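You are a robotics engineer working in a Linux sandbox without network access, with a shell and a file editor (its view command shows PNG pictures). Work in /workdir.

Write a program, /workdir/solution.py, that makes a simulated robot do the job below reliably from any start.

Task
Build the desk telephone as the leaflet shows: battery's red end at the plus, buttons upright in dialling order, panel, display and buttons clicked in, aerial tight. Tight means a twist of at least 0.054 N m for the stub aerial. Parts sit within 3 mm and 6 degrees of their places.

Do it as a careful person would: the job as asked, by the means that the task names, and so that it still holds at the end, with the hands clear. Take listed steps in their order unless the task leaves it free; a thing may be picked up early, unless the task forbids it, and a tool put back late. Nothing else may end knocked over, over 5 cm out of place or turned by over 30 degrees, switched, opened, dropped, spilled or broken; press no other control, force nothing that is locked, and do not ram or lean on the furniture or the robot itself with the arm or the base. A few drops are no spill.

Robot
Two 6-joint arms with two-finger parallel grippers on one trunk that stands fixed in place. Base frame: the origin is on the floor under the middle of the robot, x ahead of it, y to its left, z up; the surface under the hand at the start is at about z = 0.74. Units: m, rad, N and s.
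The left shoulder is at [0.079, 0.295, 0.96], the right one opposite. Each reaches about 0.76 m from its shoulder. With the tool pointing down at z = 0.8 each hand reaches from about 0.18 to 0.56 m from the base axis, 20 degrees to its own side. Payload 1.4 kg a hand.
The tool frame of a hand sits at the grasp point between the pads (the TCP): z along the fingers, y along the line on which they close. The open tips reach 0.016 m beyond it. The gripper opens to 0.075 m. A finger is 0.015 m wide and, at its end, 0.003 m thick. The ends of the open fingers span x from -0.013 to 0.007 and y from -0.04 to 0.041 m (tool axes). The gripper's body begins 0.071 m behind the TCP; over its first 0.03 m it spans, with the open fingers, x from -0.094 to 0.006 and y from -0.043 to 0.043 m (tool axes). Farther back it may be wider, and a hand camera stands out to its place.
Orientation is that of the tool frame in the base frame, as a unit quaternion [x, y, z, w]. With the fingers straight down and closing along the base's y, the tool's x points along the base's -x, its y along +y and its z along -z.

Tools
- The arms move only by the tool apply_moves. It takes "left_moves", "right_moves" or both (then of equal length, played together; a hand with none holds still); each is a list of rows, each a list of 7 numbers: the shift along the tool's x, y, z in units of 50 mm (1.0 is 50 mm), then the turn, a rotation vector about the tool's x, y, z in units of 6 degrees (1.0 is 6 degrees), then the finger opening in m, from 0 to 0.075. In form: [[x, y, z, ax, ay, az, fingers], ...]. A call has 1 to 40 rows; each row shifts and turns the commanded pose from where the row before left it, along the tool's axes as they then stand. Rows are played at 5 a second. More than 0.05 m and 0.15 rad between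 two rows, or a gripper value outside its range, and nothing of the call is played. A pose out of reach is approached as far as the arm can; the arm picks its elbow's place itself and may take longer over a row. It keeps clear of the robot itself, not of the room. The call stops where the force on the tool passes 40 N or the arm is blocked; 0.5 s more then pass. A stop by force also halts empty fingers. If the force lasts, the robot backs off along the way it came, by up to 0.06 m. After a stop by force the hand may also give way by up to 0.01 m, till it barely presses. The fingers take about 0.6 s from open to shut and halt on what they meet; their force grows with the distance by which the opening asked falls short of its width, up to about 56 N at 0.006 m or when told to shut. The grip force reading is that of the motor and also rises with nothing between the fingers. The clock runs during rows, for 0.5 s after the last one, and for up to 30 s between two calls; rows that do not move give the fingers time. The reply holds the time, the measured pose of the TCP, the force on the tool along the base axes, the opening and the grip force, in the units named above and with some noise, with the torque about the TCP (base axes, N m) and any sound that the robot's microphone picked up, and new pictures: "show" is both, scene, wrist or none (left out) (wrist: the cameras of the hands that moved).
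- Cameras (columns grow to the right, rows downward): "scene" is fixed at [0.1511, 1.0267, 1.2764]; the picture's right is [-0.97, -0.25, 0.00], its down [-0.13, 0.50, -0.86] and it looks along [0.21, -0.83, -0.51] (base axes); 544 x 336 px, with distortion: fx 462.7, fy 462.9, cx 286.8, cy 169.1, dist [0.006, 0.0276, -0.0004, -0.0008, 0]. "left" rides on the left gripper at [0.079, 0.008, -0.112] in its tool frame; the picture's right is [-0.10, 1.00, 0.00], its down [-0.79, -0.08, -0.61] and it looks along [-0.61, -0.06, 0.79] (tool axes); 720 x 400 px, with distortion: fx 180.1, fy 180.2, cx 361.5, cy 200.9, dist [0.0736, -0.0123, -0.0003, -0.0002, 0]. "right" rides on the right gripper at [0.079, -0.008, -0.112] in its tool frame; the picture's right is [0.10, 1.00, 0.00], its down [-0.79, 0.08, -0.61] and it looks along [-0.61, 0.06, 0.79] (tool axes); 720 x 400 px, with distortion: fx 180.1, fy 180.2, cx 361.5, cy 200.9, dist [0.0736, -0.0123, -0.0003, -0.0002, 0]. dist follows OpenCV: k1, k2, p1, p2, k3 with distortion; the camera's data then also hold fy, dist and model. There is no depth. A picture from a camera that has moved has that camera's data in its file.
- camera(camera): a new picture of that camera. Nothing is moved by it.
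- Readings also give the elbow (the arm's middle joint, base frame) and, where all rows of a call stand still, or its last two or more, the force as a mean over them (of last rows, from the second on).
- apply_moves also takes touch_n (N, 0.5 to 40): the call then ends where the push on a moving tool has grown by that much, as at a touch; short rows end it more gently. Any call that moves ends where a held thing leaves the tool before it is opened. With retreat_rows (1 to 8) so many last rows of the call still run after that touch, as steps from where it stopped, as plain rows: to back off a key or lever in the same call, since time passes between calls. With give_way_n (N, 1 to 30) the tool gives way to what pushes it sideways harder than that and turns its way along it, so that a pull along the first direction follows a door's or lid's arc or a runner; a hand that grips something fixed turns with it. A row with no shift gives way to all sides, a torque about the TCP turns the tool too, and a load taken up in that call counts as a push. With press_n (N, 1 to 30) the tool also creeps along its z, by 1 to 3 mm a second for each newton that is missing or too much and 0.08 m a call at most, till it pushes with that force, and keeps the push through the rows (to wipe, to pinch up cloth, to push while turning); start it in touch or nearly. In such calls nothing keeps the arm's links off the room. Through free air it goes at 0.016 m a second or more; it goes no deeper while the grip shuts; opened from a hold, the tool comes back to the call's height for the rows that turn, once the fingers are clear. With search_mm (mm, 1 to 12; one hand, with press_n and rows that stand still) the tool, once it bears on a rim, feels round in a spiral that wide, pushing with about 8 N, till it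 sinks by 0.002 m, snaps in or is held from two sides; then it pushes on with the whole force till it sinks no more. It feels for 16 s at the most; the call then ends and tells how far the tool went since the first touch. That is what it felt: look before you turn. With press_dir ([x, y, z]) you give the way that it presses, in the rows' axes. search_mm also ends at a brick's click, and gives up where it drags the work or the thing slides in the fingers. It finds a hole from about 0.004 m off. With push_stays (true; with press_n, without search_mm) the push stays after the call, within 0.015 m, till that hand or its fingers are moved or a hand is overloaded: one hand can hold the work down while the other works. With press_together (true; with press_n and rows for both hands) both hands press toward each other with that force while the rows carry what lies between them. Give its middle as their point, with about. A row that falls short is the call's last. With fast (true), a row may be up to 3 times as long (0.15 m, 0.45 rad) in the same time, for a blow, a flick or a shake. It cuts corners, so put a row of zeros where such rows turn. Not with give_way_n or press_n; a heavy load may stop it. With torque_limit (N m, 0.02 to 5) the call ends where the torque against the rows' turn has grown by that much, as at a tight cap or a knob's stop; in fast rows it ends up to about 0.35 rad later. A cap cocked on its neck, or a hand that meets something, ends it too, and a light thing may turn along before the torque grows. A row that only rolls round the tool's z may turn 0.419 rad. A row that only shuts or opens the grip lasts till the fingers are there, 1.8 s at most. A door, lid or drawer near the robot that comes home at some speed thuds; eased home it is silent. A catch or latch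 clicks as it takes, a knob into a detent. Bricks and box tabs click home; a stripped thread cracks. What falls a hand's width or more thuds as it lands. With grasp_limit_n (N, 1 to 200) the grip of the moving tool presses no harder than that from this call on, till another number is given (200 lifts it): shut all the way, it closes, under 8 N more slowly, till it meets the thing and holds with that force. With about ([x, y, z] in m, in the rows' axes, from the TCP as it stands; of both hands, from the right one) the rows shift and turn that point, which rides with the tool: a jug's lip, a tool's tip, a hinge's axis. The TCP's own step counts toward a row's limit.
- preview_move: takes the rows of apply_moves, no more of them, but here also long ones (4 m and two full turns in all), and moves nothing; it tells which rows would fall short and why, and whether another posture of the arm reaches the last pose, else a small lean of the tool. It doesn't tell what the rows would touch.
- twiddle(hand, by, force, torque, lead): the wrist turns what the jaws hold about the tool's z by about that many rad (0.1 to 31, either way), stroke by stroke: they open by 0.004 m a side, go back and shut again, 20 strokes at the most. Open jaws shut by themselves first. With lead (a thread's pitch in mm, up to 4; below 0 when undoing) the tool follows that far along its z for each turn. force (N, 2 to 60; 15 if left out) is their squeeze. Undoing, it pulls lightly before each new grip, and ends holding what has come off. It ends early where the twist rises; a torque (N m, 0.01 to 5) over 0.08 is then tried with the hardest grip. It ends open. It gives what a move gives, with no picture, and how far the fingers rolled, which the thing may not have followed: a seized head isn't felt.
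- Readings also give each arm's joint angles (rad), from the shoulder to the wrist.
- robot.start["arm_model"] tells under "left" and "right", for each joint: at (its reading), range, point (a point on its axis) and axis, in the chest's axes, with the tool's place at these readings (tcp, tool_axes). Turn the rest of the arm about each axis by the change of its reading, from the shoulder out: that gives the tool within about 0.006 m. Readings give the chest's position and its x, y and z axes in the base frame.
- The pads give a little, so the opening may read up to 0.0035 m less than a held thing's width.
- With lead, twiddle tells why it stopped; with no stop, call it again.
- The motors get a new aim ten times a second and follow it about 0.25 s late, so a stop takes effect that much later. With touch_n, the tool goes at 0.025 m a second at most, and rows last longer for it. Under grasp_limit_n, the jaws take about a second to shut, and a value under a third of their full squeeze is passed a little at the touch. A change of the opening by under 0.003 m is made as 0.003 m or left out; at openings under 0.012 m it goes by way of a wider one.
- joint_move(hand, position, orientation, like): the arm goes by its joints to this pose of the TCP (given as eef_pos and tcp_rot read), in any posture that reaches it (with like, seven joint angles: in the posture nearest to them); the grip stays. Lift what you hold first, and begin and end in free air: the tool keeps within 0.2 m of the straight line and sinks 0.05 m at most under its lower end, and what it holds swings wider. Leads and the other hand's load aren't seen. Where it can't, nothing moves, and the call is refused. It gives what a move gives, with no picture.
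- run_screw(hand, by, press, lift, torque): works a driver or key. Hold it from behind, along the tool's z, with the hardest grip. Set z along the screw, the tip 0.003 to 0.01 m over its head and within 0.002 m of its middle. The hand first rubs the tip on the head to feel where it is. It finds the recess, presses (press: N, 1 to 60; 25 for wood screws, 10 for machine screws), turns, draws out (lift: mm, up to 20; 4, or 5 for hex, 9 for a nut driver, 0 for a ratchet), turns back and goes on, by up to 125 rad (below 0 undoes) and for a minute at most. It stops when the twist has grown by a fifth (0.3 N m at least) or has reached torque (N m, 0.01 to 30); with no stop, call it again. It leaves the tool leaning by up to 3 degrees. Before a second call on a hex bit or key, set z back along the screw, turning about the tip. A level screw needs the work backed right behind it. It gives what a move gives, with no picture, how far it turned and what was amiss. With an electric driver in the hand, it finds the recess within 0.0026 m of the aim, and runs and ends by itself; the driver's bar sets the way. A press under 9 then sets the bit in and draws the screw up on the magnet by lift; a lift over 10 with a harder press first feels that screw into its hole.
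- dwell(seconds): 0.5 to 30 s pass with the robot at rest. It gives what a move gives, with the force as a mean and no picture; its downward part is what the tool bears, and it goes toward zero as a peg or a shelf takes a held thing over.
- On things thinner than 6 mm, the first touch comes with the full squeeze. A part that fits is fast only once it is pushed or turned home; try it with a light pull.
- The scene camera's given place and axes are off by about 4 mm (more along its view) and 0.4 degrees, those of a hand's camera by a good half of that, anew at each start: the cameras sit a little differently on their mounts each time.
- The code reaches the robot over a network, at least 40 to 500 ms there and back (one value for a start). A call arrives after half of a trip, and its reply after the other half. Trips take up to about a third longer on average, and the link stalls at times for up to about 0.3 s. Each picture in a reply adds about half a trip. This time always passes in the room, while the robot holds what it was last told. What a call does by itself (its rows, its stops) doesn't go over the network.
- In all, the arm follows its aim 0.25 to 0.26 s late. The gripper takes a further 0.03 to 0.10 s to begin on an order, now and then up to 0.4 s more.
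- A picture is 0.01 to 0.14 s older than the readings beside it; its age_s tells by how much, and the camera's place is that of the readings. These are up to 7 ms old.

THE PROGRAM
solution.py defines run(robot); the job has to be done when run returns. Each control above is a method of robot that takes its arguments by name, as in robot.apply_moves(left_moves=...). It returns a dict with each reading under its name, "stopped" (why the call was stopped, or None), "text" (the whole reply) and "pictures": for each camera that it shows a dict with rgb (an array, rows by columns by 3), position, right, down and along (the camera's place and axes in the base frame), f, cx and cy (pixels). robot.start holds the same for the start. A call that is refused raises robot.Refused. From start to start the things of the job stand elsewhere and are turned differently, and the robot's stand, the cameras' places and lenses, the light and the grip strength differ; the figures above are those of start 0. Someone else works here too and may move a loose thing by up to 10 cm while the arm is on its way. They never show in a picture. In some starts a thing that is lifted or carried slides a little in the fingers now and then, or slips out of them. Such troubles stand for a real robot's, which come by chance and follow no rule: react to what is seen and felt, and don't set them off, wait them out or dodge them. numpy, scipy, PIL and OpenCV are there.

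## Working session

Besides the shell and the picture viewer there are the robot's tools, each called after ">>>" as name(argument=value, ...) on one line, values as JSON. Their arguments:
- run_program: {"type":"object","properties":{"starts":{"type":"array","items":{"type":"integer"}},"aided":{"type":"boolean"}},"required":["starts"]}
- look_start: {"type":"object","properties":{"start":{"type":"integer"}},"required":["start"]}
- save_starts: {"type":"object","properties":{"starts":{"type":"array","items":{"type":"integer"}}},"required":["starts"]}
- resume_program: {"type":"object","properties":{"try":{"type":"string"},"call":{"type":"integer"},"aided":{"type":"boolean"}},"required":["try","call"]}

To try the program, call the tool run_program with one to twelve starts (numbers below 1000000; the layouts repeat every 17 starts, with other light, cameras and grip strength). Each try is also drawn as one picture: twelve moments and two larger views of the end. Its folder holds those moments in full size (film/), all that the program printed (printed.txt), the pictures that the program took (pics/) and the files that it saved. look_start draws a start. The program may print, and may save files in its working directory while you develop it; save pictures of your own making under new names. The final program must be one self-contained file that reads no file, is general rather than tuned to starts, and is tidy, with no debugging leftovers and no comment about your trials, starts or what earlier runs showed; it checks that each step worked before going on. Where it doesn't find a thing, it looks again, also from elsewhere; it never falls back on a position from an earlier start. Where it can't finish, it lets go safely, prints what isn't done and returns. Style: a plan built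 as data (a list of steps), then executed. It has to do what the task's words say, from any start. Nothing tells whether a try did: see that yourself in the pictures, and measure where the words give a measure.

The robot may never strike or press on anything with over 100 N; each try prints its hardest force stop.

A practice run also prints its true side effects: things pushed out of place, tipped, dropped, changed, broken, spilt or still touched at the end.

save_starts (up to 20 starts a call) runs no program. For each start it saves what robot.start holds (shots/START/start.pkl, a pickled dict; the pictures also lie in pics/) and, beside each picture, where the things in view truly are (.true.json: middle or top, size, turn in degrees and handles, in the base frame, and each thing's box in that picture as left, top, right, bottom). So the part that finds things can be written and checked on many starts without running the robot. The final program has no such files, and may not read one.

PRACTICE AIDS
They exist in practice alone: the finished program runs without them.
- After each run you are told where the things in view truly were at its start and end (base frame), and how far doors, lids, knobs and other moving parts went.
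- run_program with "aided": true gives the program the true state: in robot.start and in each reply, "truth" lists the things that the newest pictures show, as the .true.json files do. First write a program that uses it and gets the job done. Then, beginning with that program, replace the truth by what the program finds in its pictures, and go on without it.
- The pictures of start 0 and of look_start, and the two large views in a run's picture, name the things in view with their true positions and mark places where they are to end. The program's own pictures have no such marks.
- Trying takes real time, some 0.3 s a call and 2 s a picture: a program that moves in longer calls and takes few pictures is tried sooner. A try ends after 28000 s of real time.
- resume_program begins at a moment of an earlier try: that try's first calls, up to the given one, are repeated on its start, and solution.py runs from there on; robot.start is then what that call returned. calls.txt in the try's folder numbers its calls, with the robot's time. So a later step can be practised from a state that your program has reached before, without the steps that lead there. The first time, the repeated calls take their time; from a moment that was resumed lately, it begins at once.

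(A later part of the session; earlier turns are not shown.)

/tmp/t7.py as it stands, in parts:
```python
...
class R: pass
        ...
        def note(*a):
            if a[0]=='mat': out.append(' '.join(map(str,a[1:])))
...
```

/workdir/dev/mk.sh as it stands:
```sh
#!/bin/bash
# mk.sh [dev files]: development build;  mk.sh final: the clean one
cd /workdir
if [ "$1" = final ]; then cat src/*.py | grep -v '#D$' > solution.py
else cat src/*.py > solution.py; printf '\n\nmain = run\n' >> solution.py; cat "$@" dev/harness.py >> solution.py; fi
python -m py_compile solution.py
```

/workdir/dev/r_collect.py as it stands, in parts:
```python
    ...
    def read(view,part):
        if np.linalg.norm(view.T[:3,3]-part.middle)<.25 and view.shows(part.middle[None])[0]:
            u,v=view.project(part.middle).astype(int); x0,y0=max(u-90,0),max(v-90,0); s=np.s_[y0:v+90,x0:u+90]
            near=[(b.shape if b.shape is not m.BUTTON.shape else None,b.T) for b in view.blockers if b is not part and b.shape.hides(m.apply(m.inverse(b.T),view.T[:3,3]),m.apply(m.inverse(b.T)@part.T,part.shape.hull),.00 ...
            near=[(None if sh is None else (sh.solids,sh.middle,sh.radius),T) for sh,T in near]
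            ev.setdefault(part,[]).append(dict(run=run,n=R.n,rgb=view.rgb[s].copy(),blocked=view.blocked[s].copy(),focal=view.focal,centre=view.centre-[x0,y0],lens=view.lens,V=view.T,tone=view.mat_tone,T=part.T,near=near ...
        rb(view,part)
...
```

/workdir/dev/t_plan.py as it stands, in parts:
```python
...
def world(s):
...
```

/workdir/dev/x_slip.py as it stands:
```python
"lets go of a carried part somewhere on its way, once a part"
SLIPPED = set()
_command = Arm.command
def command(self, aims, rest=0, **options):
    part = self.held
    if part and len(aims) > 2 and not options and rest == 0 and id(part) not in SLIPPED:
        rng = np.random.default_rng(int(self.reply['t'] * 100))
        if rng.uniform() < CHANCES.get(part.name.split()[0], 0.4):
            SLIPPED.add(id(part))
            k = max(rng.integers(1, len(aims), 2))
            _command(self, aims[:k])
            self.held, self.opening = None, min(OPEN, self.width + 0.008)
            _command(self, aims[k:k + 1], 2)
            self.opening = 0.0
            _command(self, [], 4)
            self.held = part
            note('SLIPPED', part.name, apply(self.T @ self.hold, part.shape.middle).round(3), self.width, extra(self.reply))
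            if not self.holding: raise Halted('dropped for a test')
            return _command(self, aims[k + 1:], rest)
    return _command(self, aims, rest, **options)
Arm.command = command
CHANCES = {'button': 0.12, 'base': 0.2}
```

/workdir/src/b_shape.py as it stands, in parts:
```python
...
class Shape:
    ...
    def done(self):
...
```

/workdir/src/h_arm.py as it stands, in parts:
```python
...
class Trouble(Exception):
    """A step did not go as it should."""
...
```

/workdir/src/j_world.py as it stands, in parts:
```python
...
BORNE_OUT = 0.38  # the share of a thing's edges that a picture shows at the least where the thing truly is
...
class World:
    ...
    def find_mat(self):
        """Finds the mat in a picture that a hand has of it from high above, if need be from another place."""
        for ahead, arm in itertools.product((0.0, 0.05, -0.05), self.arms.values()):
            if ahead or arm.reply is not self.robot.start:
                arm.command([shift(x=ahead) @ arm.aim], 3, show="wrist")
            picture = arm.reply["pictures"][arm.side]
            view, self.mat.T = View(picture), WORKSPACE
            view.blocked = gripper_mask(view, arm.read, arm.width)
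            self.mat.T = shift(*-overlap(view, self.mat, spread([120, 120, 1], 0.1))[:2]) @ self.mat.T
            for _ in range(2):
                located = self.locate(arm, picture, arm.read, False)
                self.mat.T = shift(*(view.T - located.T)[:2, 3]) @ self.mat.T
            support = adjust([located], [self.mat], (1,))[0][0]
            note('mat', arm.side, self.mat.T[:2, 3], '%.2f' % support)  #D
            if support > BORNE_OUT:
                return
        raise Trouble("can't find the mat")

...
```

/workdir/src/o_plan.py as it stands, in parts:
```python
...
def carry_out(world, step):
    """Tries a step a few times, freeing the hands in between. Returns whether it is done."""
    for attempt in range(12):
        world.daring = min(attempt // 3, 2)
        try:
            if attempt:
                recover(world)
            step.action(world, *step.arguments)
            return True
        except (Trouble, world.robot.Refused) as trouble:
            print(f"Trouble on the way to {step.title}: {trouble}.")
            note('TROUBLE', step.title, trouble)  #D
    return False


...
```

```bash
cd /workdir; export OMP_NUM_THREADS=1 OPENBLAS_NUM_THREADS=1
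python - <<'E'
p='src/j_world.py'; s=open(p).read()
s=s.replace("""            if support > BORNE_OUT:
                return
        raise Trouble("can't find the mat")""","""            if support > 0.8 * BORNE_OUT:
                return
        raise Trouble("can't find the mat")""")
open(p,'w').write(s)
p='src/o_plan.py'; s=open(p).read()
s=s.replace('''    """Tries a step a few times, freeing the hands in between. Returns whether it is done."""''','''    """Tries a step a few times, freeing the hands in between, whatever has gone wrong. Returns whether it is done."""''')
s=s.replace("""        except (Trouble, world.robot.Refused) as trouble:
""","""        except Exception as trouble:
            if not isinstance(trouble, (Trouble, world.robot.Refused)): note('CRASH', traceback.format_exc()); print('CRASH')  #D
""")
open(p,'w').write(s)
E
cat src/*.py | grep -v '#D$' | awk 'length>120'; dev/save.sh; cat dev/x_slip.py | tail -5; dev/mk.sh dev/x_slip2.py
```

```text
            if not self.holding: raise Halted('dropped for a test')
            return _command(self, aims[k + 1:], rest)
    return _command(self, aims, rest, **options)
Arm.command = command
CHANCES = {'button': 0.12, 'base': 0.2}
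```

>>> run_program(starts=[19,22,26,27,30,24], aided=true)

```text
start 19: the program ran to its end; ended at 701 s after 317 calls; force stops 0; side effects: none; picture: runs/055_start19/film.png
truly, at the start (base frame, m): telephone base middle [0.465, -0.02, 0.758], turned -90.0 degrees; phone cell pack middle [0.364, 0.308, 0.752], turned -77.0 degrees; round loudspeaker middle [0.325, 0.38, 0.753], turned -3.0 degrees; main circuit board middle [0.598, -0.225, 0.759], turned -90.0 degrees; cordless handset middle [0.505, 0.387, 0.764], turned 72.0 degrees; keypad panel middle [0.465, 0.18, 0.758], turned -90.0 degrees; display unit middle [0.445, -0.392, 0.755], turned -179.0 degrees; number one button middle [0.332, -0.33, 0.753], turned 50.0 degrees; number two button middle [0.478, -0.233, 0.753], turned 171.0 degrees; number three button middle [0.373, -0.252, 0.753], turned 176.0 degrees; number four button middle [0.448, -0.318, 0.753], turned -178.0 degrees; number five button middle [0.41, -0.232, 0.754], turned -97.0 degrees; number six button middle [0.5, -0.155, 0.753], turned 7.0 degrees; call button middle [0.393, -0.161, 0.753], turned 106.0 degrees; number seven button middle [0.462, -0.284, 0.754], turned -96.0 degrees; number eight button middle [0.317, -0.157, 0.753], turned 28.0 degrees
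truly, at the end (base frame, m): telephone base middle [0.419, -0.035, 0.758], turned -165.0 degrees; cordless handset middle [0.483, -0.017, 0.78], turned 15.0 degrees; keypad panel middle [0.391, -0.043, 0.778], turned -165.0 degrees; display unit middle [0.42, -0.097, 0.789], turned -165.0 degrees; number one button middle [0.332, -0.33, 0.753], turned 50.0 degrees; number two button middle [0.48, -0.242, 0.753], turned -165.0 degrees; number three button middle [0.373, -0.252, 0.753], turned 176.0 degrees; number four button middle [0.448, -0.318, 0.753], turned -178.0 degrees; number five button middle [0.401, -0.235, 0.754], turned -76.0 degrees; number six button middle [0.5, -0.155, 0.753], turned 7.0 degrees; call button middle [0.393, -0.161, 0.753], turned 106.0 degrees; number seven button middle [0.462, -0.284, 0.754], turned -96.0 degrees; number eight button middle [0.317, -0.157, 0.753], turned 28.0 degrees; number nine button middle [0.406, -0.325, 0.753], turned -164.0 degrees; star button middle [0.462, -0.17, 0.754], turned -65.0 degrees; number zero button middle [0.41, -0.284, 0.754], turned -90.0 degrees
Trouble on the way to fit the board: dropped for a test.
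Looking for the board.
Trouble on the way to fit the display: dropped for a test.
Looking for the display.
Looking for the button *.
Looking for the display.
Trouble on the way to lay the handset in its cradle: dropped for a test.
Looking for the handset.
The telephone is built.
calls 317 cpu 186 MB 763

start 22: the program ran to its end; ended at 623 s after 273 calls; force stops 0; side effects: none; picture: runs/055_start22/film.png
truly, at the start (base frame, m): telephone base middle [0.49, 0.085, 0.758], turned -2.0 degrees; phone cell pack middle [0.379, 0.391, 0.752], turned -25.0 degrees; round loudspeaker middle [0.328, 0.477, 0.753], turned -16.0 degrees; main circuit board middle [0.545, -0.139, 0.759], turned -90.0 degrees; cordless handset middle [0.265, 0.356, 0.764], turned -175.0 degrees; keypad panel middle [0.411, 0.266, 0.758], turned -90.0 degrees; display unit middle [0.351, -0.322, 0.755], turned -18.0 degrees; number one button middle [0.305, -0.25, 0.754], turned -94.0 degrees; number two button middle [0.409, -0.146, 0.754], turned -86.0 degrees; number three button middle [0.314, -0.176, 0.753], turned 26.0 degrees; number four button middle [0.452, -0.227, 0.753], turned 120.0 degrees; number five button middle [0.379, -0.148, 0.753], turned 103.0 degrees; number six button middle [0.472, -0.077, 0.753], turned 111.0 degrees; call button middle [0.385, -0.057, 0.753], turned 37.0 degrees; number seven button middle [0.409, -0.198, 0.754], turned -96.0 degrees; number eight button middle [0.253, -0.055, 0.753], turned -89.0 degrees
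truly, at the end (base frame, m): telephone base middle [0.337, 0.064, 0.758], turned -90.0 degrees; cordless handset middle [0.337, 0.13, 0.78], turned 90.0 degrees; keypad panel middle [0.338, 0.035, 0.778], turned -89.0 degrees; display unit middle [0.397, 0.05, 0.789], turned -89.0 degrees; number one button middle [0.305, -0.25, 0.754], turned -94.0 degrees; number two button middle [0.409, -0.146, 0.754], turned -86.0 degrees; number three button middle [0.314, -0.176, 0.753], turned 26.0 degrees; number four button middle [0.452, -0.227, 0.753], turned 120.0 degrees; number five button middle [0.379, -0.148, 0.753], turned 103.0 degrees; number six button middle [0.471, -0.077, 0.753], turned 111.0 degrees; call button middle [0.385, -0.057, 0.753], turned 37.0 degrees; number seven button middle [0.409, -0.198, 0.754], turned -96.0 degrees; number eight button middle [0.253, -0.055, 0.753], turned -89.0 degrees; number nine button middle [0.338, -0.246, 0.753], turned 62.0 degrees; star button middle [0.422, -0.09, 0.753], turned -18.0 degrees; number zero button middle [0.374, -0.21, 0.753], turned -161.0 degrees
Trouble on the way to fit the battery: dropped for a test.
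Looking for the battery.
Trouble on the way to fit the display: dropped for a test.
Looking for the display.
Trouble on the way to lay the handset in its cradle: dropped for a test.
Looking for the handset.
Trouble on the way to lay the handset in its cradle: the left arm was held up: stopped in row 5 (left hand): the held thing left the tool; the commanded pose is now the measured one.
Looking for the handset.
The telephone is built.
calls 273 cpu 200 MB 823

start 26: the program ran to its end; ended at 816 s after 358 calls; force stops 0; side effects: none; picture: runs/055_start26/film.png
truly, at the start (base frame, m): telephone base middle [0.402, 0.018, 0.758], turned -174.0 degrees; phone cell pack middle [0.42, 0.43, 0.752], turned 89.0 degrees; round loudspeaker middle [0.312, 0.472, 0.751], turned -34.0 degrees; main circuit board middle [0.598, -0.175, 0.759], turned -90.0 degrees; cordless handset middle [0.465, 0.348, 0.764], turned -90.0 degrees; keypad panel middle [0.465, 0.23, 0.758], turned -90.0 degrees; display unit middle [0.599, -0.399, 0.755], turned 71.0 degrees; number one button middle [0.375, -0.274, 0.753], turned -61.0 degrees; number two button middle [0.462, -0.182, 0.754], turned -86.0 degrees; number three button middle [0.358, -0.182, 0.754], turned -91.0 degrees; number four button middle [0.462, -0.286, 0.754], turned -89.0 degrees; number five button middle [0.41, -0.182, 0.754], turned -97.0 degrees; number six button middle [0.535, -0.156, 0.753], turned 40.0 degrees; call button middle [0.423, -0.106, 0.753], turned -170.0 degrees; number seven button middle [0.462, -0.234, 0.754], turned -96.0 degrees; number eight button middle [0.322, -0.153, 0.753], turned 119.0 degrees
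truly, at the end (base frame, m): telephone base middle [0.418, 0.048, 0.758], turned 165.0 degrees; cordless handset middle [0.482, 0.03, 0.78], turned -15.0 degrees; keypad panel middle [0.39, 0.055, 0.778], turned 165.0 degrees; display unit middle [0.388, -0.006, 0.789], turned 165.0 degrees; number one button middle [0.375, -0.274, 0.753], turned -61.0 degrees; number two button middle [0.462, -0.182, 0.754], turned -86.0 degrees; number three button middle [0.358, -0.182, 0.754], turned -91.0 degrees; number four button middle [0.462, -0.286, 0.754], turned -89.0 degrees; number five button middle [0.41, -0.182, 0.754], turned -97.0 degrees; number six button middle [0.537, -0.159, 0.753], turned 49.0 degrees; call button middle [0.423, -0.106, 0.753], turned -170.0 degrees; number seven button middle [0.462, -0.234, 0.754], turned -96.0 degrees; number eight button middle [0.322, -0.153, 0.753], turned 119.0 degrees; number nine button middle [0.41, -0.286, 0.754], turned -83.0 degrees; star button middle [0.462, -0.13, 0.754], turned -93.0 degrees; number zero button middle [0.421, -0.218, 0.753], turned 110.0 degrees
Trouble on the way to fit the speaker: dropped for a test.
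Looking for the speaker.
Trouble on the way to fit the panel: the panel has not stayed in its seat.
Trouble on the way to fit the panel: dropped for a test.
Looking for the panel.
Trouble on the way to fit the display: the right arm can't reach there.
Looking for the display.
Trouble on the way to fit the display: dropped for a test.
Looking for the display.
Trouble on the way to fit the display: the right arm was held up: stopped in row 1 (right hand): the held thing left the tool; the commanded pose is now the measured one.
Looking for the display.
Trouble on the way to lay the handset in its cradle: dropped for a test.
Looking for the handset.
The telephone is built.
calls 358 cpu 254 MB 569

start 27: the program ran to its end; ended at 747 s after 311 calls; force stops 0; side effects: none; picture: runs/055_start27/film.png
truly, at the start (base frame, m): telephone base middle [0.537, 0.127, 0.758], turned -156.0 degrees; phone cell pack middle [0.344, 0.19, 0.752], turned -86.0 degrees; round loudspeaker middle [0.36, 0.52, 0.753], turned 74.0 degrees; main circuit board middle [0.598, -0.075, 0.759], turned -90.0 degrees; cordless handset middle [0.539, 0.538, 0.762], turned 12.0 degrees; keypad panel middle [0.465, 0.33, 0.758], turned -90.0 degrees; display unit middle [0.569, -0.279, 0.755], turned -39.0 degrees; number one button middle [0.348, -0.175, 0.753], turned -110.0 degrees; number two button middle [0.462, -0.082, 0.754], turned -86.0 degrees; number three button middle [0.358, -0.082, 0.754], turned -91.0 degrees; number four button middle [0.474, -0.212, 0.753], turned 77.0 degrees; number five button middle [0.41, -0.082, 0.754], turned -97.0 degrees; number six button middle [0.514, -0.03, 0.754], turned -82.0 degrees; call button middle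 [0.396, -0.027, 0.753], turned 70.0 degrees; number seven button middle [0.462, -0.134, 0.754], turned -96.0 degrees; number eight button middle [0.313, -0.062, 0.753], turned 121.0 degrees
truly, at the end (base frame, m): telephone base middle [0.493, 0.152, 0.758], turned -171.0 degrees; cordless handset middle [0.559, 0.163, 0.78], turned 9.0 degrees; keypad panel middle [0.465, 0.147, 0.778], turned -171.0 degrees; display unit middle [0.488, 0.091, 0.789], turned -170.0 degrees; number one button middle [0.348, -0.175, 0.753], turned -110.0 degrees; number two button middle [0.462, -0.082, 0.754], turned -86.0 degrees; number three button middle [0.358, -0.082, 0.754], turned -91.0 degrees; number four button middle [0.474, -0.212, 0.753], turned 77.0 degrees; number five button middle [0.41, -0.082, 0.754], turned -97.0 degrees; call button middle [0.396, -0.027, 0.753], turned 70.0 degrees; number seven button middle [0.462, -0.134, 0.754], turned -96.0 degrees; number eight button middle [0.313, -0.062, 0.753], turned 121.0 degrees; number nine button middle [0.441, -0.211, 0.753], turned -146.0 degrees; star button middle [0.462, -0.03, 0.754], turned -93.0 degrees; number zero button middle [0.424, -0.159, 0.753], turned 31.0 degrees; hash button middle [0.358, -0.134, 0.754], turned -84.0 degrees
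Trouble on the way to set the base in place: the left arm was held up: stopped in row 6 (left hand): the held thing left the tool; the commanded pose is now the measured one.
Looking for the base.
Trouble on the way to fit the speaker: dropped for a test.
Looking for the speaker.
Trouble on the way to fit the battery: dropped for a test.
Looking for the battery.
Trouble on the way to fit the display: dropped for a test.
Looking for the display.
Trouble on the way to lay the handset in its cradle: dropped for a test.
Looking for the handset.
The telephone is built.
calls 311 cpu 220 MB 757

start 30: the program ran to its end; ended at 763 s after 306 calls; force stops 0; side effects: none; picture: runs/055_start30/film.png
truly, at the start (base frame, m): telephone base middle [0.381, 0.049, 0.758], turned 90.0 degrees; phone cell pack middle [0.349, 0.463, 0.751], turned -146.0 degrees; round loudspeaker middle [0.261, 0.201, 0.753], turned 6.0 degrees; main circuit board middle [0.548, -0.175, 0.759], turned -90.0 degrees; cordless handset middle [0.478, 0.464, 0.762], turned 134.0 degrees; keypad panel middle [0.415, 0.23, 0.758], turned -90.0 degrees; display unit middle [0.546, -0.364, 0.755], turned -174.0 degrees; number one button middle [0.308, -0.286, 0.754], turned -94.0 degrees; number two button middle [0.412, -0.182, 0.754], turned -86.0 degrees; number three button middle [0.308, -0.182, 0.754], turned -91.0 degrees; number four button middle [0.412, -0.286, 0.754], turned -89.0 degrees; number five button middle [0.377, -0.211, 0.753], turned -104.0 degrees; number six button middle [0.463, -0.099, 0.753], turned 167.0 degrees; call button middle [0.341, -0.113, 0.753], turned -74.0 degrees; number seven button middle [0.434, -0.229, 0.753], turned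 -69.0 degrees; number eight button middle [0.261, -0.09, 0.753], turned -58.0 degrees
truly, at the end (base frame, m): telephone base middle [0.381, 0.049, 0.758], turned 90.0 degrees; cordless handset middle [0.382, -0.017, 0.78], turned 90.0 degrees; keypad panel middle [0.381, 0.078, 0.778], turned 90.0 degrees; display unit middle [0.321, 0.064, 0.789], turned 90.0 degrees; number one button middle [0.308, -0.286, 0.754], turned -94.0 degrees; number two button middle [0.412, -0.182, 0.754], turned -86.0 degrees; number three button middle [0.308, -0.182, 0.754], turned -91.0 degrees; number four button middle [0.412, -0.286, 0.754], turned -89.0 degrees; number five button middle [0.377, -0.211, 0.753], turned -104.0 degrees; number six button middle [0.463, -0.099, 0.753], turned 167.0 degrees; call button middle [0.341, -0.113, 0.753], turned -74.0 degrees; number seven button middle [0.434, -0.229, 0.753], turned -69.0 degrees; number eight button middle [0.261, -0.09, 0.753], turned -58.0 degrees; number nine button middle [0.376, -0.3, 0.753], turned -97.0 degrees; star button middle [0.441, -0.146, 0.753], turned 132.0 degrees; number zero button middle [0.354, -0.244, 0.753], turned 8.0 degrees
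Trouble on the way to fit the battery: dropped for a test.
Looking for the battery.
Looking for the battery.
Trouble on the way to fit the display: dropped for a test.
Looking for the display.
Looking for the aerial.
The telephone is built.
calls 306 cpu 149 MB 710

start 24: the program ran to its end; ended at 807 s after 370 calls; force stops 0; side effects: none; picture: runs/055_start24/film.png
truly, at the start (base frame, m): telephone base middle [0.465, 0.03, 0.758], turned -90.0 degrees; phone cell pack middle [0.353, 0.434, 0.752], turned 20.0 degrees; round loudspeaker middle [0.321, 0.265, 0.753], turned 138.0 degrees; main circuit board middle [0.598, -0.175, 0.759], turned -90.0 degrees; cordless handset middle [0.585, 0.386, 0.764], turned 40.0 degrees; keypad panel middle [0.465, 0.23, 0.758], turned -90.0 degrees; display unit middle [0.384, -0.387, 0.755], turned 102.0 degrees; number one button middle [0.358, -0.286, 0.754], turned -94.0 degrees; number two button middle [0.448, -0.191, 0.753], turned -43.0 degrees; number three button middle [0.361, -0.2, 0.753], turned 95.0 degrees; number four button middle [0.496, -0.261, 0.753], turned 149.0 degrees; number five button middle [0.41, -0.182, 0.754], turned -97.0 degrees; number six button middle [0.519, -0.115, 0.753], turned 15.0 degrees; call button middle [0.384, -0.135, 0.753], turned 172.0 degrees; number seven button middle [0.488, -0.219, 0.753], turned 172.0 degrees; number eight button middle [0.306, -0.047, 0.753], turned -41.0 degrees
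truly, at the end (base frame, m): telephone base middle [0.432, 0.0, 0.758], turned -135.0 degrees; cordless handset middle [0.479, 0.046, 0.78], turned 45.0 degrees; keypad panel middle [0.412, -0.02, 0.778], turned -135.0 degrees; display unit middle [0.464, -0.053, 0.789], turned -135.0 degrees; number one button middle [0.358, -0.286, 0.754], turned -94.0 degrees; number two button middle [0.448, -0.191, 0.753], turned -43.0 degrees; number three button middle [0.361, -0.2, 0.753], turned 95.0 degrees; number four button middle [0.496, -0.261, 0.753], turned 149.0 degrees; number five button middle [0.41, -0.182, 0.754], turned -97.0 degrees; number six button middle [0.519, -0.115, 0.753], turned 15.0 degrees; call button middle [0.384, -0.135, 0.753], turned 172.0 degrees; number seven button middle [0.488, -0.219, 0.753], turned 172.0 degrees; number eight button middle [0.306, -0.047, 0.753], turned -41.0 degrees; number nine button middle [0.396, -0.273, 0.753], turned 5.0 degrees; star button middle [0.481, -0.155, 0.753], turned -34.0 degrees; number zero button middle [0.425, -0.242, 0.753], turned -160.0 degrees
Trouble on the way to fit the speaker: dropped for a test.
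Looking for the speaker.
Looking for the speaker.
Trouble on the way to fit the battery: dropped for a test.
Looking for the battery.
Looking for the battery.
Looking for the battery.
Trouble on the way to lay the handset in its cradle: dropped for a test.
Looking for the handset.
The telephone is built.
calls 370 cpu 204 MB 739
```

```bash
cd /workdir; grep -v 'seen mat\|press \|sway\|held ' runs/055_start26/notes.txt | sed -n '/fit the panel/,/lay the handset/p' | cut -c1-190 | head -90; grep -l dislodge runs/055_*/notes.txt
```

```text
#138 STEP fit the panel
#140  check panel 0.71 [-0.05 -1.13  0.05]
#140 hop panel 0.00 None 0.0 [0 0]
#143  take panel left lean 0 sup 0.51 [ 0.2  0.7 -0.3 -0.1  0.3  0. ]
#147    grip [ 0.3 -0.2  1.3 -0.1 -0.2 -0. ] w 39.1 sup 0.50 [-0.2  0.  -0.2 -0.1 -0.1  0. ] sz 0.36
#150     sight off [ 2.9 -3.4 20.6 -0.2 -0.4  0.7] push -1.0
#152     sight off [-2.1  2.2  8.   0.4  0.3 -0.2] push -1.47
#154     settled in 2 [-0.2  0.2  1.2  0.2  0.  -0.3]
#155     kin [-1.5  1.6  1.3  0.3  0.3 -0.2] 
#157     sight off [-1.7  1.   1.6  0.1  0.3 -0.4] push 8.78
#168    done panel 0.50 [-2.6  1.3  1.7  0.7  1.4 -0.6] 3.2 []
#170    done panel 0.53 [-2.5  0.9  2.3  0.6  1.8 -0.5] 3.4 []
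#172    done panel 0.52 [-2.5  1.1  2.2  0.6  1.6 -0.6] 3.3 []
#172 TROUBLE fit the panel the panel has not stayed in its seat
#174 hop panel 0.00 None 0.0 [0 0]
#176  take panel left lean 1 sup 0.51 [-0.1  0.3 -0.2  0.1  0.   0. ]
#181    grip [ 0.7  0.   0.1 -0.1 -0.   0.2] w 39.1 sup 0.51 [-0.7 -0.  -0.4  0.   0.2  0.2] sz 0.37
#185 SLIPPED panel [0.39 0.05 0.8 ] 0.0 
#185 TROUBLE fit the panel dropped for a test
#193 Finder 
#193 HeapFinder 0.70/0.51 0.25/0.24 0.18/0.22 0.17/0.23
#193   found panel [0.39 0.05 0.78] True [0. 0. 1.]
#195  check base 0.63 [ 0.32 -0.18  0.07]
#195 hop panel 0.00 None 0.0 [0 0]
#197  take panel left lean 0 sup 0.53 [ 0.1 -0.7 -0.1  0.3 -0.1  0. ]
#202    grip [ 0.5 -0.1  1.2 -0.4  0.1 -0.1] w 39.1 sup 0.51 [ 0.  -0.  -0.4 -0.3  0.1 -0.1] sz 0.35
#205     sight off [-0.3  0.9 17.   0.  -0.4 -0.4] push -1.53
#207     sight off [ 2.  -1.1 14.3  0.1  0.4 -0.1] push -0.63
#211     settled in 4 [-0.4  0.1 -1.3  0.1  0.5 -0.1]
#212     kin [-0.4  0.4  2.3  0.1  0.5 -0.2] 
#215     sight off [-0.   0.7  0.4  0.1  0.  -0. ] push 7.49
#224    done panel 0.53 [ 0.2  0.2 -1.   0.3 -0.1 -0. ] 1.0 ['snap']
#224 STEP fit the display
#227  take display right lean 17 sup 0.73 [-3.4  2.5  0.4  0.   0.3 -4.7]
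#234    turn 35 65.24357722293786 0.0313 0.032
#234 TROUBLE fit the display the right arm can't reach there
#242 Finder 0.53/0.69 0.15/0.24 0.10/0.17 0.10/0.09
#242   found display [ 0.6  -0.41  0.75] False [ 0.13 -0.05  0.99]
#242 hop display 0.48 None 0.0 [0 0]
#244  take display right lean 3 sup 0.71 [ 0.4 -1.5  0.1  0.   0.1 -0.1]
#248    grip [ 0.3 -1.1  0.6 -0.3  0.3  0.2] w 30.8 sup 0.65 [-0.5 -0.  -0.2 -0.1  0.5  0.1] sz 0.55
#252 SLIPPED display [ 0.5 -0.1  0.8] 0.0 
#252 TROUBLE fit the display dropped for a test
#260 Finder 0.40/0.44 0.10/0.15
#260 Finder 0.58/0.54 0.38/0.41 0.12/0.12 0.07/0.04
#260 HeapFinder 0.35/0.09 0.25/0.67 0.23/0.00 0.16/0.08
#260 HeapFinder 0.78/0.16 0.48/0.00 0.41/0.59 0.39/0.14
#260   found display [ 0.53 -0.13  0.76] True [0.   0.47 0.88]
#262  check button 8 0.65 [ 0.9  -4.72  0.45]
#262    dislodge 2.3037263197897753 0.039 [ 0.55 -0.1   0.75]
#264  take display right lean 24 sup 0.60 [-0.4 -0.4 -0.2 -1.4  0.  -0.1]
#279 Finder 0.64/0.61 0.09/0.17 0.08/0.16 0.06/0.13
#279 Finder 0.79/0.48 0.54/0.25 0.51/0.28 0.51/0.27
#279 HeapFinder 0.47/0.61 0.18/0.04 0.16/0.10 0.15/0.00
#279 HeapFinder 0.67/0.56 0.46/0.17 0.38/0.08 0.36/0.15
#279   found display [ 0.55 -0.1   0.76] False [-0.    0.01  1.  ]
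#279 hop display 0.32 None 0.0 [0 0]
#281  take display right lean 10 sup 0.81 [-0.5  0.1 -0.1  0.4  0.4 -0.4]
#290    grip [ 0.5  0.6  2.6  0.1 -0.6  0. ] w 30.6 sup 0.77 [-0.2 -0.   0.3  0.  -0.1 -0.3] sz 0.37
#293     sight off [-6.2 -0.3 24.  -0.2  1.1  0.4] push -1.61
#295     sight off [ 1.8  2.3 19.1  0.3 -0.3  0.2] push 0.84
#297     settled in 2 [ 0.2 -0.2 -0.9  0.3 -0.2  0. ]
#298     kin [-0.4  0.1  7.4  0.2 -0.  -0.1] 
#304     sight off [-0.9  0.2  1.7  0.4 -0.  -0.1] push 8.07
#311    done display 0.89 [-0.9  0.2  0.2 -0.2  0.7  0.1] 0.9 ['snap']
#311 STEP lay the handset in its cradle
runs/055_start19/notes.txt
runs/055_start24/notes.txt
runs/055_start26/notes.txt
```

```bash
cd /workdir; rm -rf old/v055; cp -r src old/v055; dev/mk.sh dev/x_slip.py
```

```text
(no output)
```

>>> run_program(starts=[18,20,23,25,28,31], aided=true)

```text
start 18: the program ran to its end; ended at 3565 s after 1232 calls; force stops 0; side effects: none; picture: runs/056_start18/film.png
truly, at the start (base frame, m): telephone base middle [0.515, 0.08, 0.758], turned -90.0 degrees; phone cell pack middle [0.389, 0.358, 0.752], turned -96.0 degrees; round loudspeaker middle [0.45, 0.416, 0.753], turned 118.0 degrees; main circuit board middle [0.648, -0.125, 0.759], turned -90.0 degrees; cordless handset middle [0.587, 0.402, 0.764], turned -96.0 degrees; keypad panel middle [0.515, 0.28, 0.758], turned -90.0 degrees; display unit middle [0.413, -0.329, 0.755], turned 43.0 degrees; number one button middle [0.395, -0.244, 0.753], turned -166.0 degrees; number two button middle [0.512, -0.132, 0.754], turned -86.0 degrees; number three button middle [0.376, -0.12, 0.753], turned 81.0 degrees; number four button middle [0.496, -0.263, 0.753], turned 172.0 degrees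; number five button middle [0.46, -0.132, 0.754], turned -97.0 degrees; number six button middle [0.565, -0.041, 0.753], turned 99.0 degrees; call button middle [0.46, -0.08, 0.754], turned -87.0 degrees; number seven button middle [0.532, -0.187, 0.753], turned -42.0 degrees; number eight button middle [0.361, -0.008, 0.753], turned -34.0 degrees
truly, at the end (base frame, m): telephone base middle [0.443, 0.106, 0.758], turned 171.0 degrees; cordless handset middle [0.509, 0.096, 0.78], turned 171.0 degrees; keypad panel middle [0.415, 0.11, 0.778], turned 171.0 degrees; display unit middle [0.419, 0.049, 0.789], turned 172.0 degrees; number one button middle [0.462, 0.089, 0.781], turned 172.0 degrees; number two button middle [0.43, 0.094, 0.781], turned 170.0 degrees; number three button middle [0.399, 0.098, 0.781], turned 172.0 degrees; number four button middle [0.466, 0.116, 0.781], turned 172.0 degrees; number five button middle [0.434, 0.12, 0.781], turned 171.0 degrees; number six button middle [0.403, 0.125, 0.781], turned 172.0 degrees; call button middle [0.367, 0.103, 0.781], turned 171.0 degrees; number seven button middle [0.47, 0.142, 0.781], turned 172.0 degrees; number eight button middle [0.438, 0.147, 0.781], turned 171.0 degrees; number nine button middle [0.407, 0.152, 0.781], turned 171.0 degrees; star button middle [0.474, 0.169, 0.781], turned 171.0 degrees; number zero button middle [0.442, 0.174, 0.781], turned 171.0 degrees
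Trouble on the way to fit the board: the board sits badly in the fingers.
Trouble on the way to fit the panel: dropped for a test.
Looking for the panel.
Trouble on the way to fit the display: dropped for a test.
Looking for the display.
Trouble on the way to fit button 2: dropped for a test.
Looking for the button 2.
Trouble on the way to fit button 8: dropped for a test.
Looking for the button 8.
Trouble on the way to fit button 8: can't find the button 8.
Looking for the button 8.
Trouble on the way to fit button 8: can't find the button 8.
Looking for the button 8.
Trouble on the way to fit button 8: the button 8 is not where it was.
Looking for the button 8.
Trouble on the way to fit button *: dropped for a test.
Looking for the button *.
Trouble on the way to fit button 0: dropped for a test.
Looking for the button 0.
The telephone is built.
calls 1232 cpu 1356 MB 946

start 20: the program ran to its end; ended at 4267 s after 1726 calls; force stops 0; side effects: none; picture: runs/056_start20/film.png
truly, at the start (base frame, m): telephone base middle [0.507, 0.075, 0.758], turned 158.0 degrees; phone cell pack middle [0.521, 0.404, 0.752], turned -23.0 degrees; round loudspeaker middle [0.44, 0.477, 0.753], turned -159.0 degrees; main circuit board middle [0.648, -0.125, 0.759], turned -90.0 degrees; cordless handset middle [0.619, 0.472, 0.764], turned -19.0 degrees; keypad panel middle [0.515, 0.28, 0.758], turned -90.0 degrees; display unit middle [0.659, -0.239, 0.755], turned -96.0 degrees; number one button middle [0.428, -0.218, 0.753], turned -85.0 degrees; number two button middle [0.531, -0.124, 0.753], turned 75.0 degrees; number three button middle [0.408, -0.132, 0.754], turned -91.0 degrees; number four button middle [0.542, -0.23, 0.753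], turned -115.0 degrees; number five button middle [0.46, -0.132, 0.754], turned -97.0 degrees; number six button middle [0.586, -0.082, 0.753], turned 174.0 degrees; call button middle [0.46, -0.08, 0.754], turned -87.0 degrees; number seven button middle [0.512, -0.184, 0.754], turned -96.0 degrees; number eight button middle [0.343, -0.003, 0.75], turned 164.0 degrees
truly, at the end (base frame, m): telephone base middle [0.453, 0.107, 0.758], turned 178.0 degrees; cordless handset middle [0.519, 0.105, 0.78], turned 178.0 degrees; keypad panel middle [0.424, 0.108, 0.778], turned 178.0 degrees; display unit middle [0.436, 0.048, 0.789], turned 178.0 degrees; number one button middle [0.474, 0.093, 0.781], turned 178.0 degrees; number two button middle [0.442, 0.094, 0.781], turned 179.0 degrees; number three button middle [0.41, 0.095, 0.781], turned 178.0 degrees; number four button middle [0.475, 0.12, 0.781], turned 179.0 degrees; number five button middle [0.443, 0.121, 0.781], turned 178.0 degrees; number six button middle [0.411, 0.122, 0.781], turned 179.0 degrees; call button middle [0.378, 0.096, 0.781], turned 178.0 degrees; number seven button middle [0.475, 0.147, 0.781], turned 179.0 degrees; number eight button middle [0.443, 0.148, 0.781], turned 178.0 degrees; number nine button middle [0.411, 0.149, 0.781], turned 179.0 degrees; star button middle [0.476, 0.174, 0.781], turned 179.0 degrees; number zero button middle [0.444, 0.175, 0.781], turned 179.0 degrees
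Trouble on the way to fit the board: dropped for a test.
Looking for the board.
Trouble on the way to fit the panel: dropped for a test.
Looking for the panel.
Looking for the display.
Trouble on the way to fit button 1: dropped for a test.
Looking for the button 1.
Trouble on the way to fit button 4: dropped for a test.
Looking for the button 4.
Trouble on the way to fit button 6: dropped for a test.
Looking for the button 6.
Trouble on the way to fit button 6: can't find the button 6.
Looking for the button 6.
Trouble on the way to fit button 6: the button 6 sits badly in the fingers.
Trouble on the way to fit button 6: the fingers missed the button 6.
Looking for the button 6.
Trouble on the way to fit button 6: the button 6 does not come to lie as it is needed.
Trouble on the way to fit button 6: the button 6 does not come to lie as it is needed.
Trouble on the way to fit button 6: the button 6 sits badly in the fingers.
Trouble on the way to fit button 6: the fingers missed the button 6.
Looking for the button 6.
Trouble on the way to fit button 8: dropped for a test.
Looking for the button 8.
Trouble on the way to fit button 0: dropped for a test.
Looking for the button 0.
Trouble on the way to stand the aerial on its stud: dropped for a test.
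Looking for the aerial.
Trouble on the way to stand the aerial on its stud: the aerial is not where it was.
The telephone is built.
calls 1726 cpu 1111 MB 1482

start 23: the program ran to its end; ended at 2015 s after 910 calls; force stops 0; side effects: none; picture: runs/056_start23/film.png
truly, at the start (base frame, m): telephone base middle [0.365, 0.08, 0.758], turned -90.0 degrees; phone cell pack middle [0.465, 0.479, 0.752], turned 137.0 degrees; round loudspeaker middle [0.211, 0.512, 0.753], turned -23.0 degrees; main circuit board middle [0.498, -0.125, 0.759], turned -90.0 degrees; cordless handset middle [0.334, 0.402, 0.764], turned 92.0 degrees; keypad panel middle [0.365, 0.28, 0.758], turned -90.0 degrees; display unit middle [0.479, -0.312, 0.755], turned 9.0 degrees; number one button middle [0.258, -0.236, 0.754], turned -94.0 degrees; number two button middle [0.362, -0.132, 0.754], turned -86.0 degrees; number three button middle [0.258, -0.132, 0.754], turned -91.0 degrees; number four button middle [0.362, -0.236, 0.754], turned -89.0 degrees; number five button middle [0.31, -0.132, 0.754], turned -97.0 degrees; number six button middle [0.43, -0.088, 0.753], turned 103.0 degrees; call button middle [0.28, -0.039, 0.753], turned 12.0 degrees; number seven button middle [0.362, -0.184, 0.754], turned -96.0 degrees; number eight button middle [0.202, -0.107, 0.752], turned -43.0 degrees
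truly, at the end (base frame, m): telephone base middle [0.352, 0.088, 0.758], turned -155.0 degrees; cordless handset middle [0.412, 0.117, 0.78], turned 25.0 degrees; keypad panel middle [0.326, 0.075, 0.778], turned -155.0 degrees; display unit middle [0.364, 0.027, 0.789], turned -155.0 degrees; number one button middle [0.377, 0.084, 0.781], turned -155.0 degrees; number two button middle [0.348, 0.07, 0.781], turned -155.0 degrees; number three button middle [0.319, 0.057, 0.781], turned -155.0 degrees; number four button middle [0.365, 0.108, 0.781], turned -155.0 degrees; number five button middle [0.337, 0.095, 0.781], turned -155.0 degrees; number six button middle [0.308, 0.081, 0.781], turned -155.0 degrees; call button middle [0.29, 0.043, 0.781], turned -155.0 degrees; number seven button middle [0.354, 0.133, 0.781], turned -155.0 degrees; number eight button middle [0.325, 0.119, 0.781], turned -155.0 degrees; number nine button middle [0.296, 0.106, 0.781], turned -155.0 degrees; star button middle [0.342, 0.157, 0.781], turned -154.0 degrees; number zero button middle [0.314, 0.144, 0.781], turned -155.0 degrees
Trouble on the way to set the base in place: dropped for a test.
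Looking for the base.
Trouble on the way to fit the speaker: dropped for a test.
Looking for the speaker.
Trouble on the way to fit the board: dropped for a test.
Looking for the board.
Trouble on the way to fit the display: dropped for a test.
Looking for the display.
Trouble on the way to fit button 1: dropped for a test.
Looking for the button 1.
Trouble on the way to fit button 7: dropped for a test.
Looking for the button 7.
Looking for the button 8.
Trouble on the way to fit button 8: dropped for a test.
Looking for the button 8.
Trouble on the way to stand the aerial on its stud: dropped for a test.
Looking for the aerial.
The telephone is built.
calls 910 cpu 395 MB 964

start 25: the program ran to its end; ended at 2048 s after 979 calls; force stops 0; side effects: none; picture: runs/056_start25/film.png
truly, at the start (base frame, m): telephone base middle [0.44, -0.032, 0.758], turned -176.0 degrees; phone cell pack middle [0.395, 0.295, 0.752], turned -51.0 degrees; round loudspeaker middle [0.495, 0.417, 0.751], turned 0.0 degrees; main circuit board middle [0.648, -0.225, 0.759], turned -90.0 degrees; cordless handset middle [0.515, 0.298, 0.764], turned -90.0 degrees; keypad panel middle [0.515, 0.18, 0.758], turned -90.0 degrees; display unit middle [0.625, -0.35, 0.755], turned -75.0 degrees; number one button middle [0.408, -0.336, 0.754], turned -94.0 degrees; number two button middle [0.512, -0.232, 0.754], turned -86.0 degrees; number three button middle [0.424, -0.22, 0.753], turned -33.0 degrees; number four button middle [0.546, -0.328, 0.753], turned 2.0 degrees; number five button middle [0.46, -0.232, 0.754], turned -97.0 degrees; number six button middle [0.589, -0.149, 0.753], turned -163.0 degrees; call button middle [0.46, -0.18, 0.754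], turned -87.0 degrees; number seven button middle [0.5, -0.28, 0.753], turned 111.0 degrees; number eight button middle [0.362, -0.177, 0.753], turned -82.0 degrees
truly, at the end (base frame, m): telephone base middle [0.434, -0.029, 0.758], turned -179.0 degrees; cordless handset middle [0.5, -0.027, 0.78], turned -179.0 degrees; keypad panel middle [0.405, -0.029, 0.778], turned -179.0 degrees; display unit middle [0.42, -0.089, 0.789], turned -179.0 degrees; number one button middle [0.455, -0.042, 0.781], turned -179.0 degrees; number two button middle [0.423, -0.043, 0.781], turned -179.0 degrees; number three button middle [0.391, -0.043, 0.781], turned -180.0 degrees; number four button middle [0.455, -0.015, 0.781], turned -179.0 degrees; number five button middle [0.423, -0.016, 0.781], turned -179.0 degrees; number six button middle [0.391, -0.016, 0.781], turned -179.0 degrees; call button middle [0.359, -0.044, 0.781], turned -179.0 degrees; number seven button middle [0.454, 0.012, 0.781], turned -180.0 degrees; number eight button middle [0.422, 0.011, 0.781], turned -179.0 degrees; number nine button middle [0.39, 0.011, 0.781], turned -179.0 degrees; star button middle [0.454, 0.039, 0.781], turned -179.0 degrees; number zero button middle [0.422, 0.038, 0.781], turned -179.0 degrees
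Trouble on the way to fit the panel: dropped for a test.
Looking for the panel.
Looking for the display.
Trouble on the way to fit the display: dropped for a test.
Looking for the display.
Trouble on the way to fit button 6: dropped for a test.
Looking for the button 6.
Trouble on the way to fit button *: dropped for a test.
Looking for the button *.
The telephone is built.
calls 979 cpu 344 MB 807

start 28: the program ran to its end; ended at 2444 s after 1108 calls; force stops 0; side effects: none; picture: runs/056_start28/film.png
truly, at the start (base frame, m): telephone base middle [0.415, 0.03, 0.758], turned -90.0 degrees; phone cell pack middle [0.382, 0.407, 0.752], turned -17.0 degrees; round loudspeaker middle [0.275, 0.406, 0.753], turned -179.0 degrees; main circuit board middle [0.548, -0.175, 0.759], turned -90.0 degrees; cordless handset middle [0.509, 0.404, 0.764], turned 8.0 degrees; keypad panel middle [0.373, 0.236, 0.758], turned -93.0 degrees; display unit middle [0.519, -0.308, 0.755], turned -144.0 degrees; number one button middle [0.308, -0.286, 0.754], turned -94.0 degrees; number two button middle [0.432, -0.178, 0.753], turned -5.0 degrees; number three button middle [0.29, -0.184, 0.753], turned 8.0 degrees; number four button middle [0.412, -0.286, 0.754], turned -89.0 degrees; number five button middle [0.36, -0.182, 0.754], turned -97.0 degrees; number six button middle [0.49, -0.157, 0.753], turned -173.0 degrees; call button middle [0.354, -0.105, 0.753], turned -111.0 degrees; number seven button middle [0.396, -0.213, 0.753], turned 159.0 degrees; number eight button middle [0.262, -0.103, 0.753], turned 153.0 degrees
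truly, at the end (base frame, m): telephone base middle [0.386, 0.024, 0.758], turned -119.0 degrees; cordless handset middle [0.419, 0.082, 0.78], turned -119.0 degrees; keypad panel middle [0.371, -0.001, 0.778], turned -119.0 degrees; display unit middle [0.43, -0.018, 0.789], turned -120.0 degrees; number one button middle [0.408, 0.036, 0.781], turned -119.0 degrees; number two button middle [0.392, 0.008, 0.781], turned -120.0 degrees; number three button middle [0.377, -0.02, 0.781], turned -120.0 degrees; number four button middle [0.385, 0.049, 0.781], turned -120.0 degrees; number five button middle [0.369, 0.021, 0.781], turned -119.0 degrees; number six button middle [0.353, -0.007, 0.781], turned -120.0 degrees; call button middle [0.361, -0.048, 0.781], turned -120.0 degrees; number seven button middle [0.361, 0.062, 0.781], turned -119.0 degrees; number eight button middle [0.345, 0.034, 0.781], turned -119.0 degrees; number nine button middle [0.33, 0.007, 0.781], turned -120.0 degrees; star button middle [0.338, 0.076, 0.781], turned -120.0 degrees; number zero button middle [0.322, 0.048, 0.781], turned -120.0 degrees
Trouble on the way to fit the board: dropped for a test.
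Looking for the board.
Trouble on the way to fit button 3: dropped for a test.
Looking for the button 3.
Trouble on the way to fit button 4: dropped for a test.
Looking for the button 4.
Trouble on the way to fit button 5: dropped for a test.
Looking for the button 5.
Trouble on the way to fit button 7: dropped for a test.
Looking for the button 7.
Trouble on the way to fit button 8: dropped for a test.
Looking for the button 8.
Looking for the button 8.
Trouble on the way to stand the aerial on its stud: dropped for a test.
Looking for the aerial.
Trouble on the way to lay the handset in its cradle: dropped for a test.
Looking for the handset.
The telephone is built.
calls 1108 cpu 500 MB 950

start 31: the program ran to its end; ended at 2412 s after 803 calls; force stops 0; side effects: none; picture: runs/056_start31/film.png
truly, at the start (base frame, m): telephone base middle [0.415, -0.02, 0.758], turned -90.0 degrees; phone cell pack middle [0.262, 0.241, 0.752], turned 52.0 degrees; round loudspeaker middle [0.262, 0.149, 0.753], turned 30.0 degrees; main circuit board middle [0.548, -0.225, 0.759], turned -90.0 degrees; cordless handset middle [0.415, 0.298, 0.764], turned -90.0 degrees; keypad panel middle [0.415, 0.18, 0.758], turned -90.0 degrees; display unit middle [0.4, -0.428, 0.755], turned 118.0 degrees; number one button middle [0.308, -0.336, 0.754], turned -94.0 degrees; number two button middle [0.412, -0.232, 0.754], turned -86.0 degrees; number three button middle [0.308, -0.232, 0.754], turned -91.0 degrees; number four button middle [0.407, -0.352, 0.753], turned 25.0 degrees; number five button middle [0.342, -0.221, 0.753], turned 27.0 degrees; number six button middle [0.458, -0.149, 0.753], turned -53.0 degrees; call button middle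 [0.341, -0.175, 0.753], turned 89.0 degrees; number seven button middle [0.441, -0.268, 0.753], turned 139.0 degrees; number eight button middle [0.303, -0.142, 0.753], turned -112.0 degrees
truly, at the end (base frame, m): telephone base middle [0.398, -0.036, 0.758], turned -150.0 degrees; cordless handset middle [0.415, 0.298, 0.764], turned -90.0 degrees; keypad panel middle [0.37, -0.053, 0.78], turned -150.0 degrees; display unit middle [0.4, -0.428, 0.755], turned 118.0 degrees; number one button middle [0.308, -0.336, 0.754], turned -94.0 degrees; number two button middle [0.412, -0.232, 0.754], turned -86.0 degrees; number three button middle [0.308, -0.232, 0.754], turned -91.0 degrees; number four button middle [0.407, -0.352, 0.753], turned 25.0 degrees; number five button middle [0.342, -0.221, 0.753], turned 27.0 degrees; call button middle [0.341, -0.175, 0.753], turned 89.0 degrees; number seven button middle [0.441, -0.268, 0.753], turned 139.0 degrees; number eight button middle [0.303, -0.142, 0.753], turned -112.0 degrees; number nine button middle [0.36, -0.336, 0.754], turned -83.0 degrees; star button middle [0.412, -0.18, 0.754], turned -93.0 degrees; number zero button middle [0.36, -0.284, 0.754], turned -90.0 degrees; hash button middle [0.324, -0.29, 0.753], turned -164.0 degrees
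Trouble on the way to fit the speaker: dropped for a test.
Looking for the speaker.
Trouble on the way to fit the battery: dropped for a test.
Looking for the battery.
Trouble on the way to fit the board: dropped for a test.
Looking for the board.
Trouble on the way to fit the panel: dropped for a test.
Looking for the panel.
Looking for the base.
Trouble on the way to fit the panel: can't find the base.
Looking for the base.
Trouble on the way to fit the panel: can't find the base.
Looking for the base.
Trouble on the way to fit the panel: can't find the base.
Looking for the base.
Trouble on the way to fit the panel: can't find the base.
Looking for the base.
Trouble on the way to fit the panel: can't find the base.
Looking for the base.
Trouble on the way to fit the panel: can't find the base.
Looking for the base.
Trouble on the way to fit the panel: can't find the base.
Looking for the base.
Trouble on the way to fit the panel: can't find the base.
Looking for the base.
Trouble on the way to fit the panel: can't find the base.
Looking for the base.
Trouble on the way to fit the panel: can't find the base.
Looking for the base.
Trouble on the way to fit the panel: can't find the base.
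Not done: fit the panel; fit the display; fit button call; fit button 1; fit button 2; fit button 3; fit button 4; fit button 5; fit button 6; fit button 7; fit button 8; fit button 9; fit button *; fit button 0; fit button #; stand the aerial on its stud; screw the aerial tight; lay the handset in its cradle; take the hands clear
calls 803 cpu 661 MB 485
```

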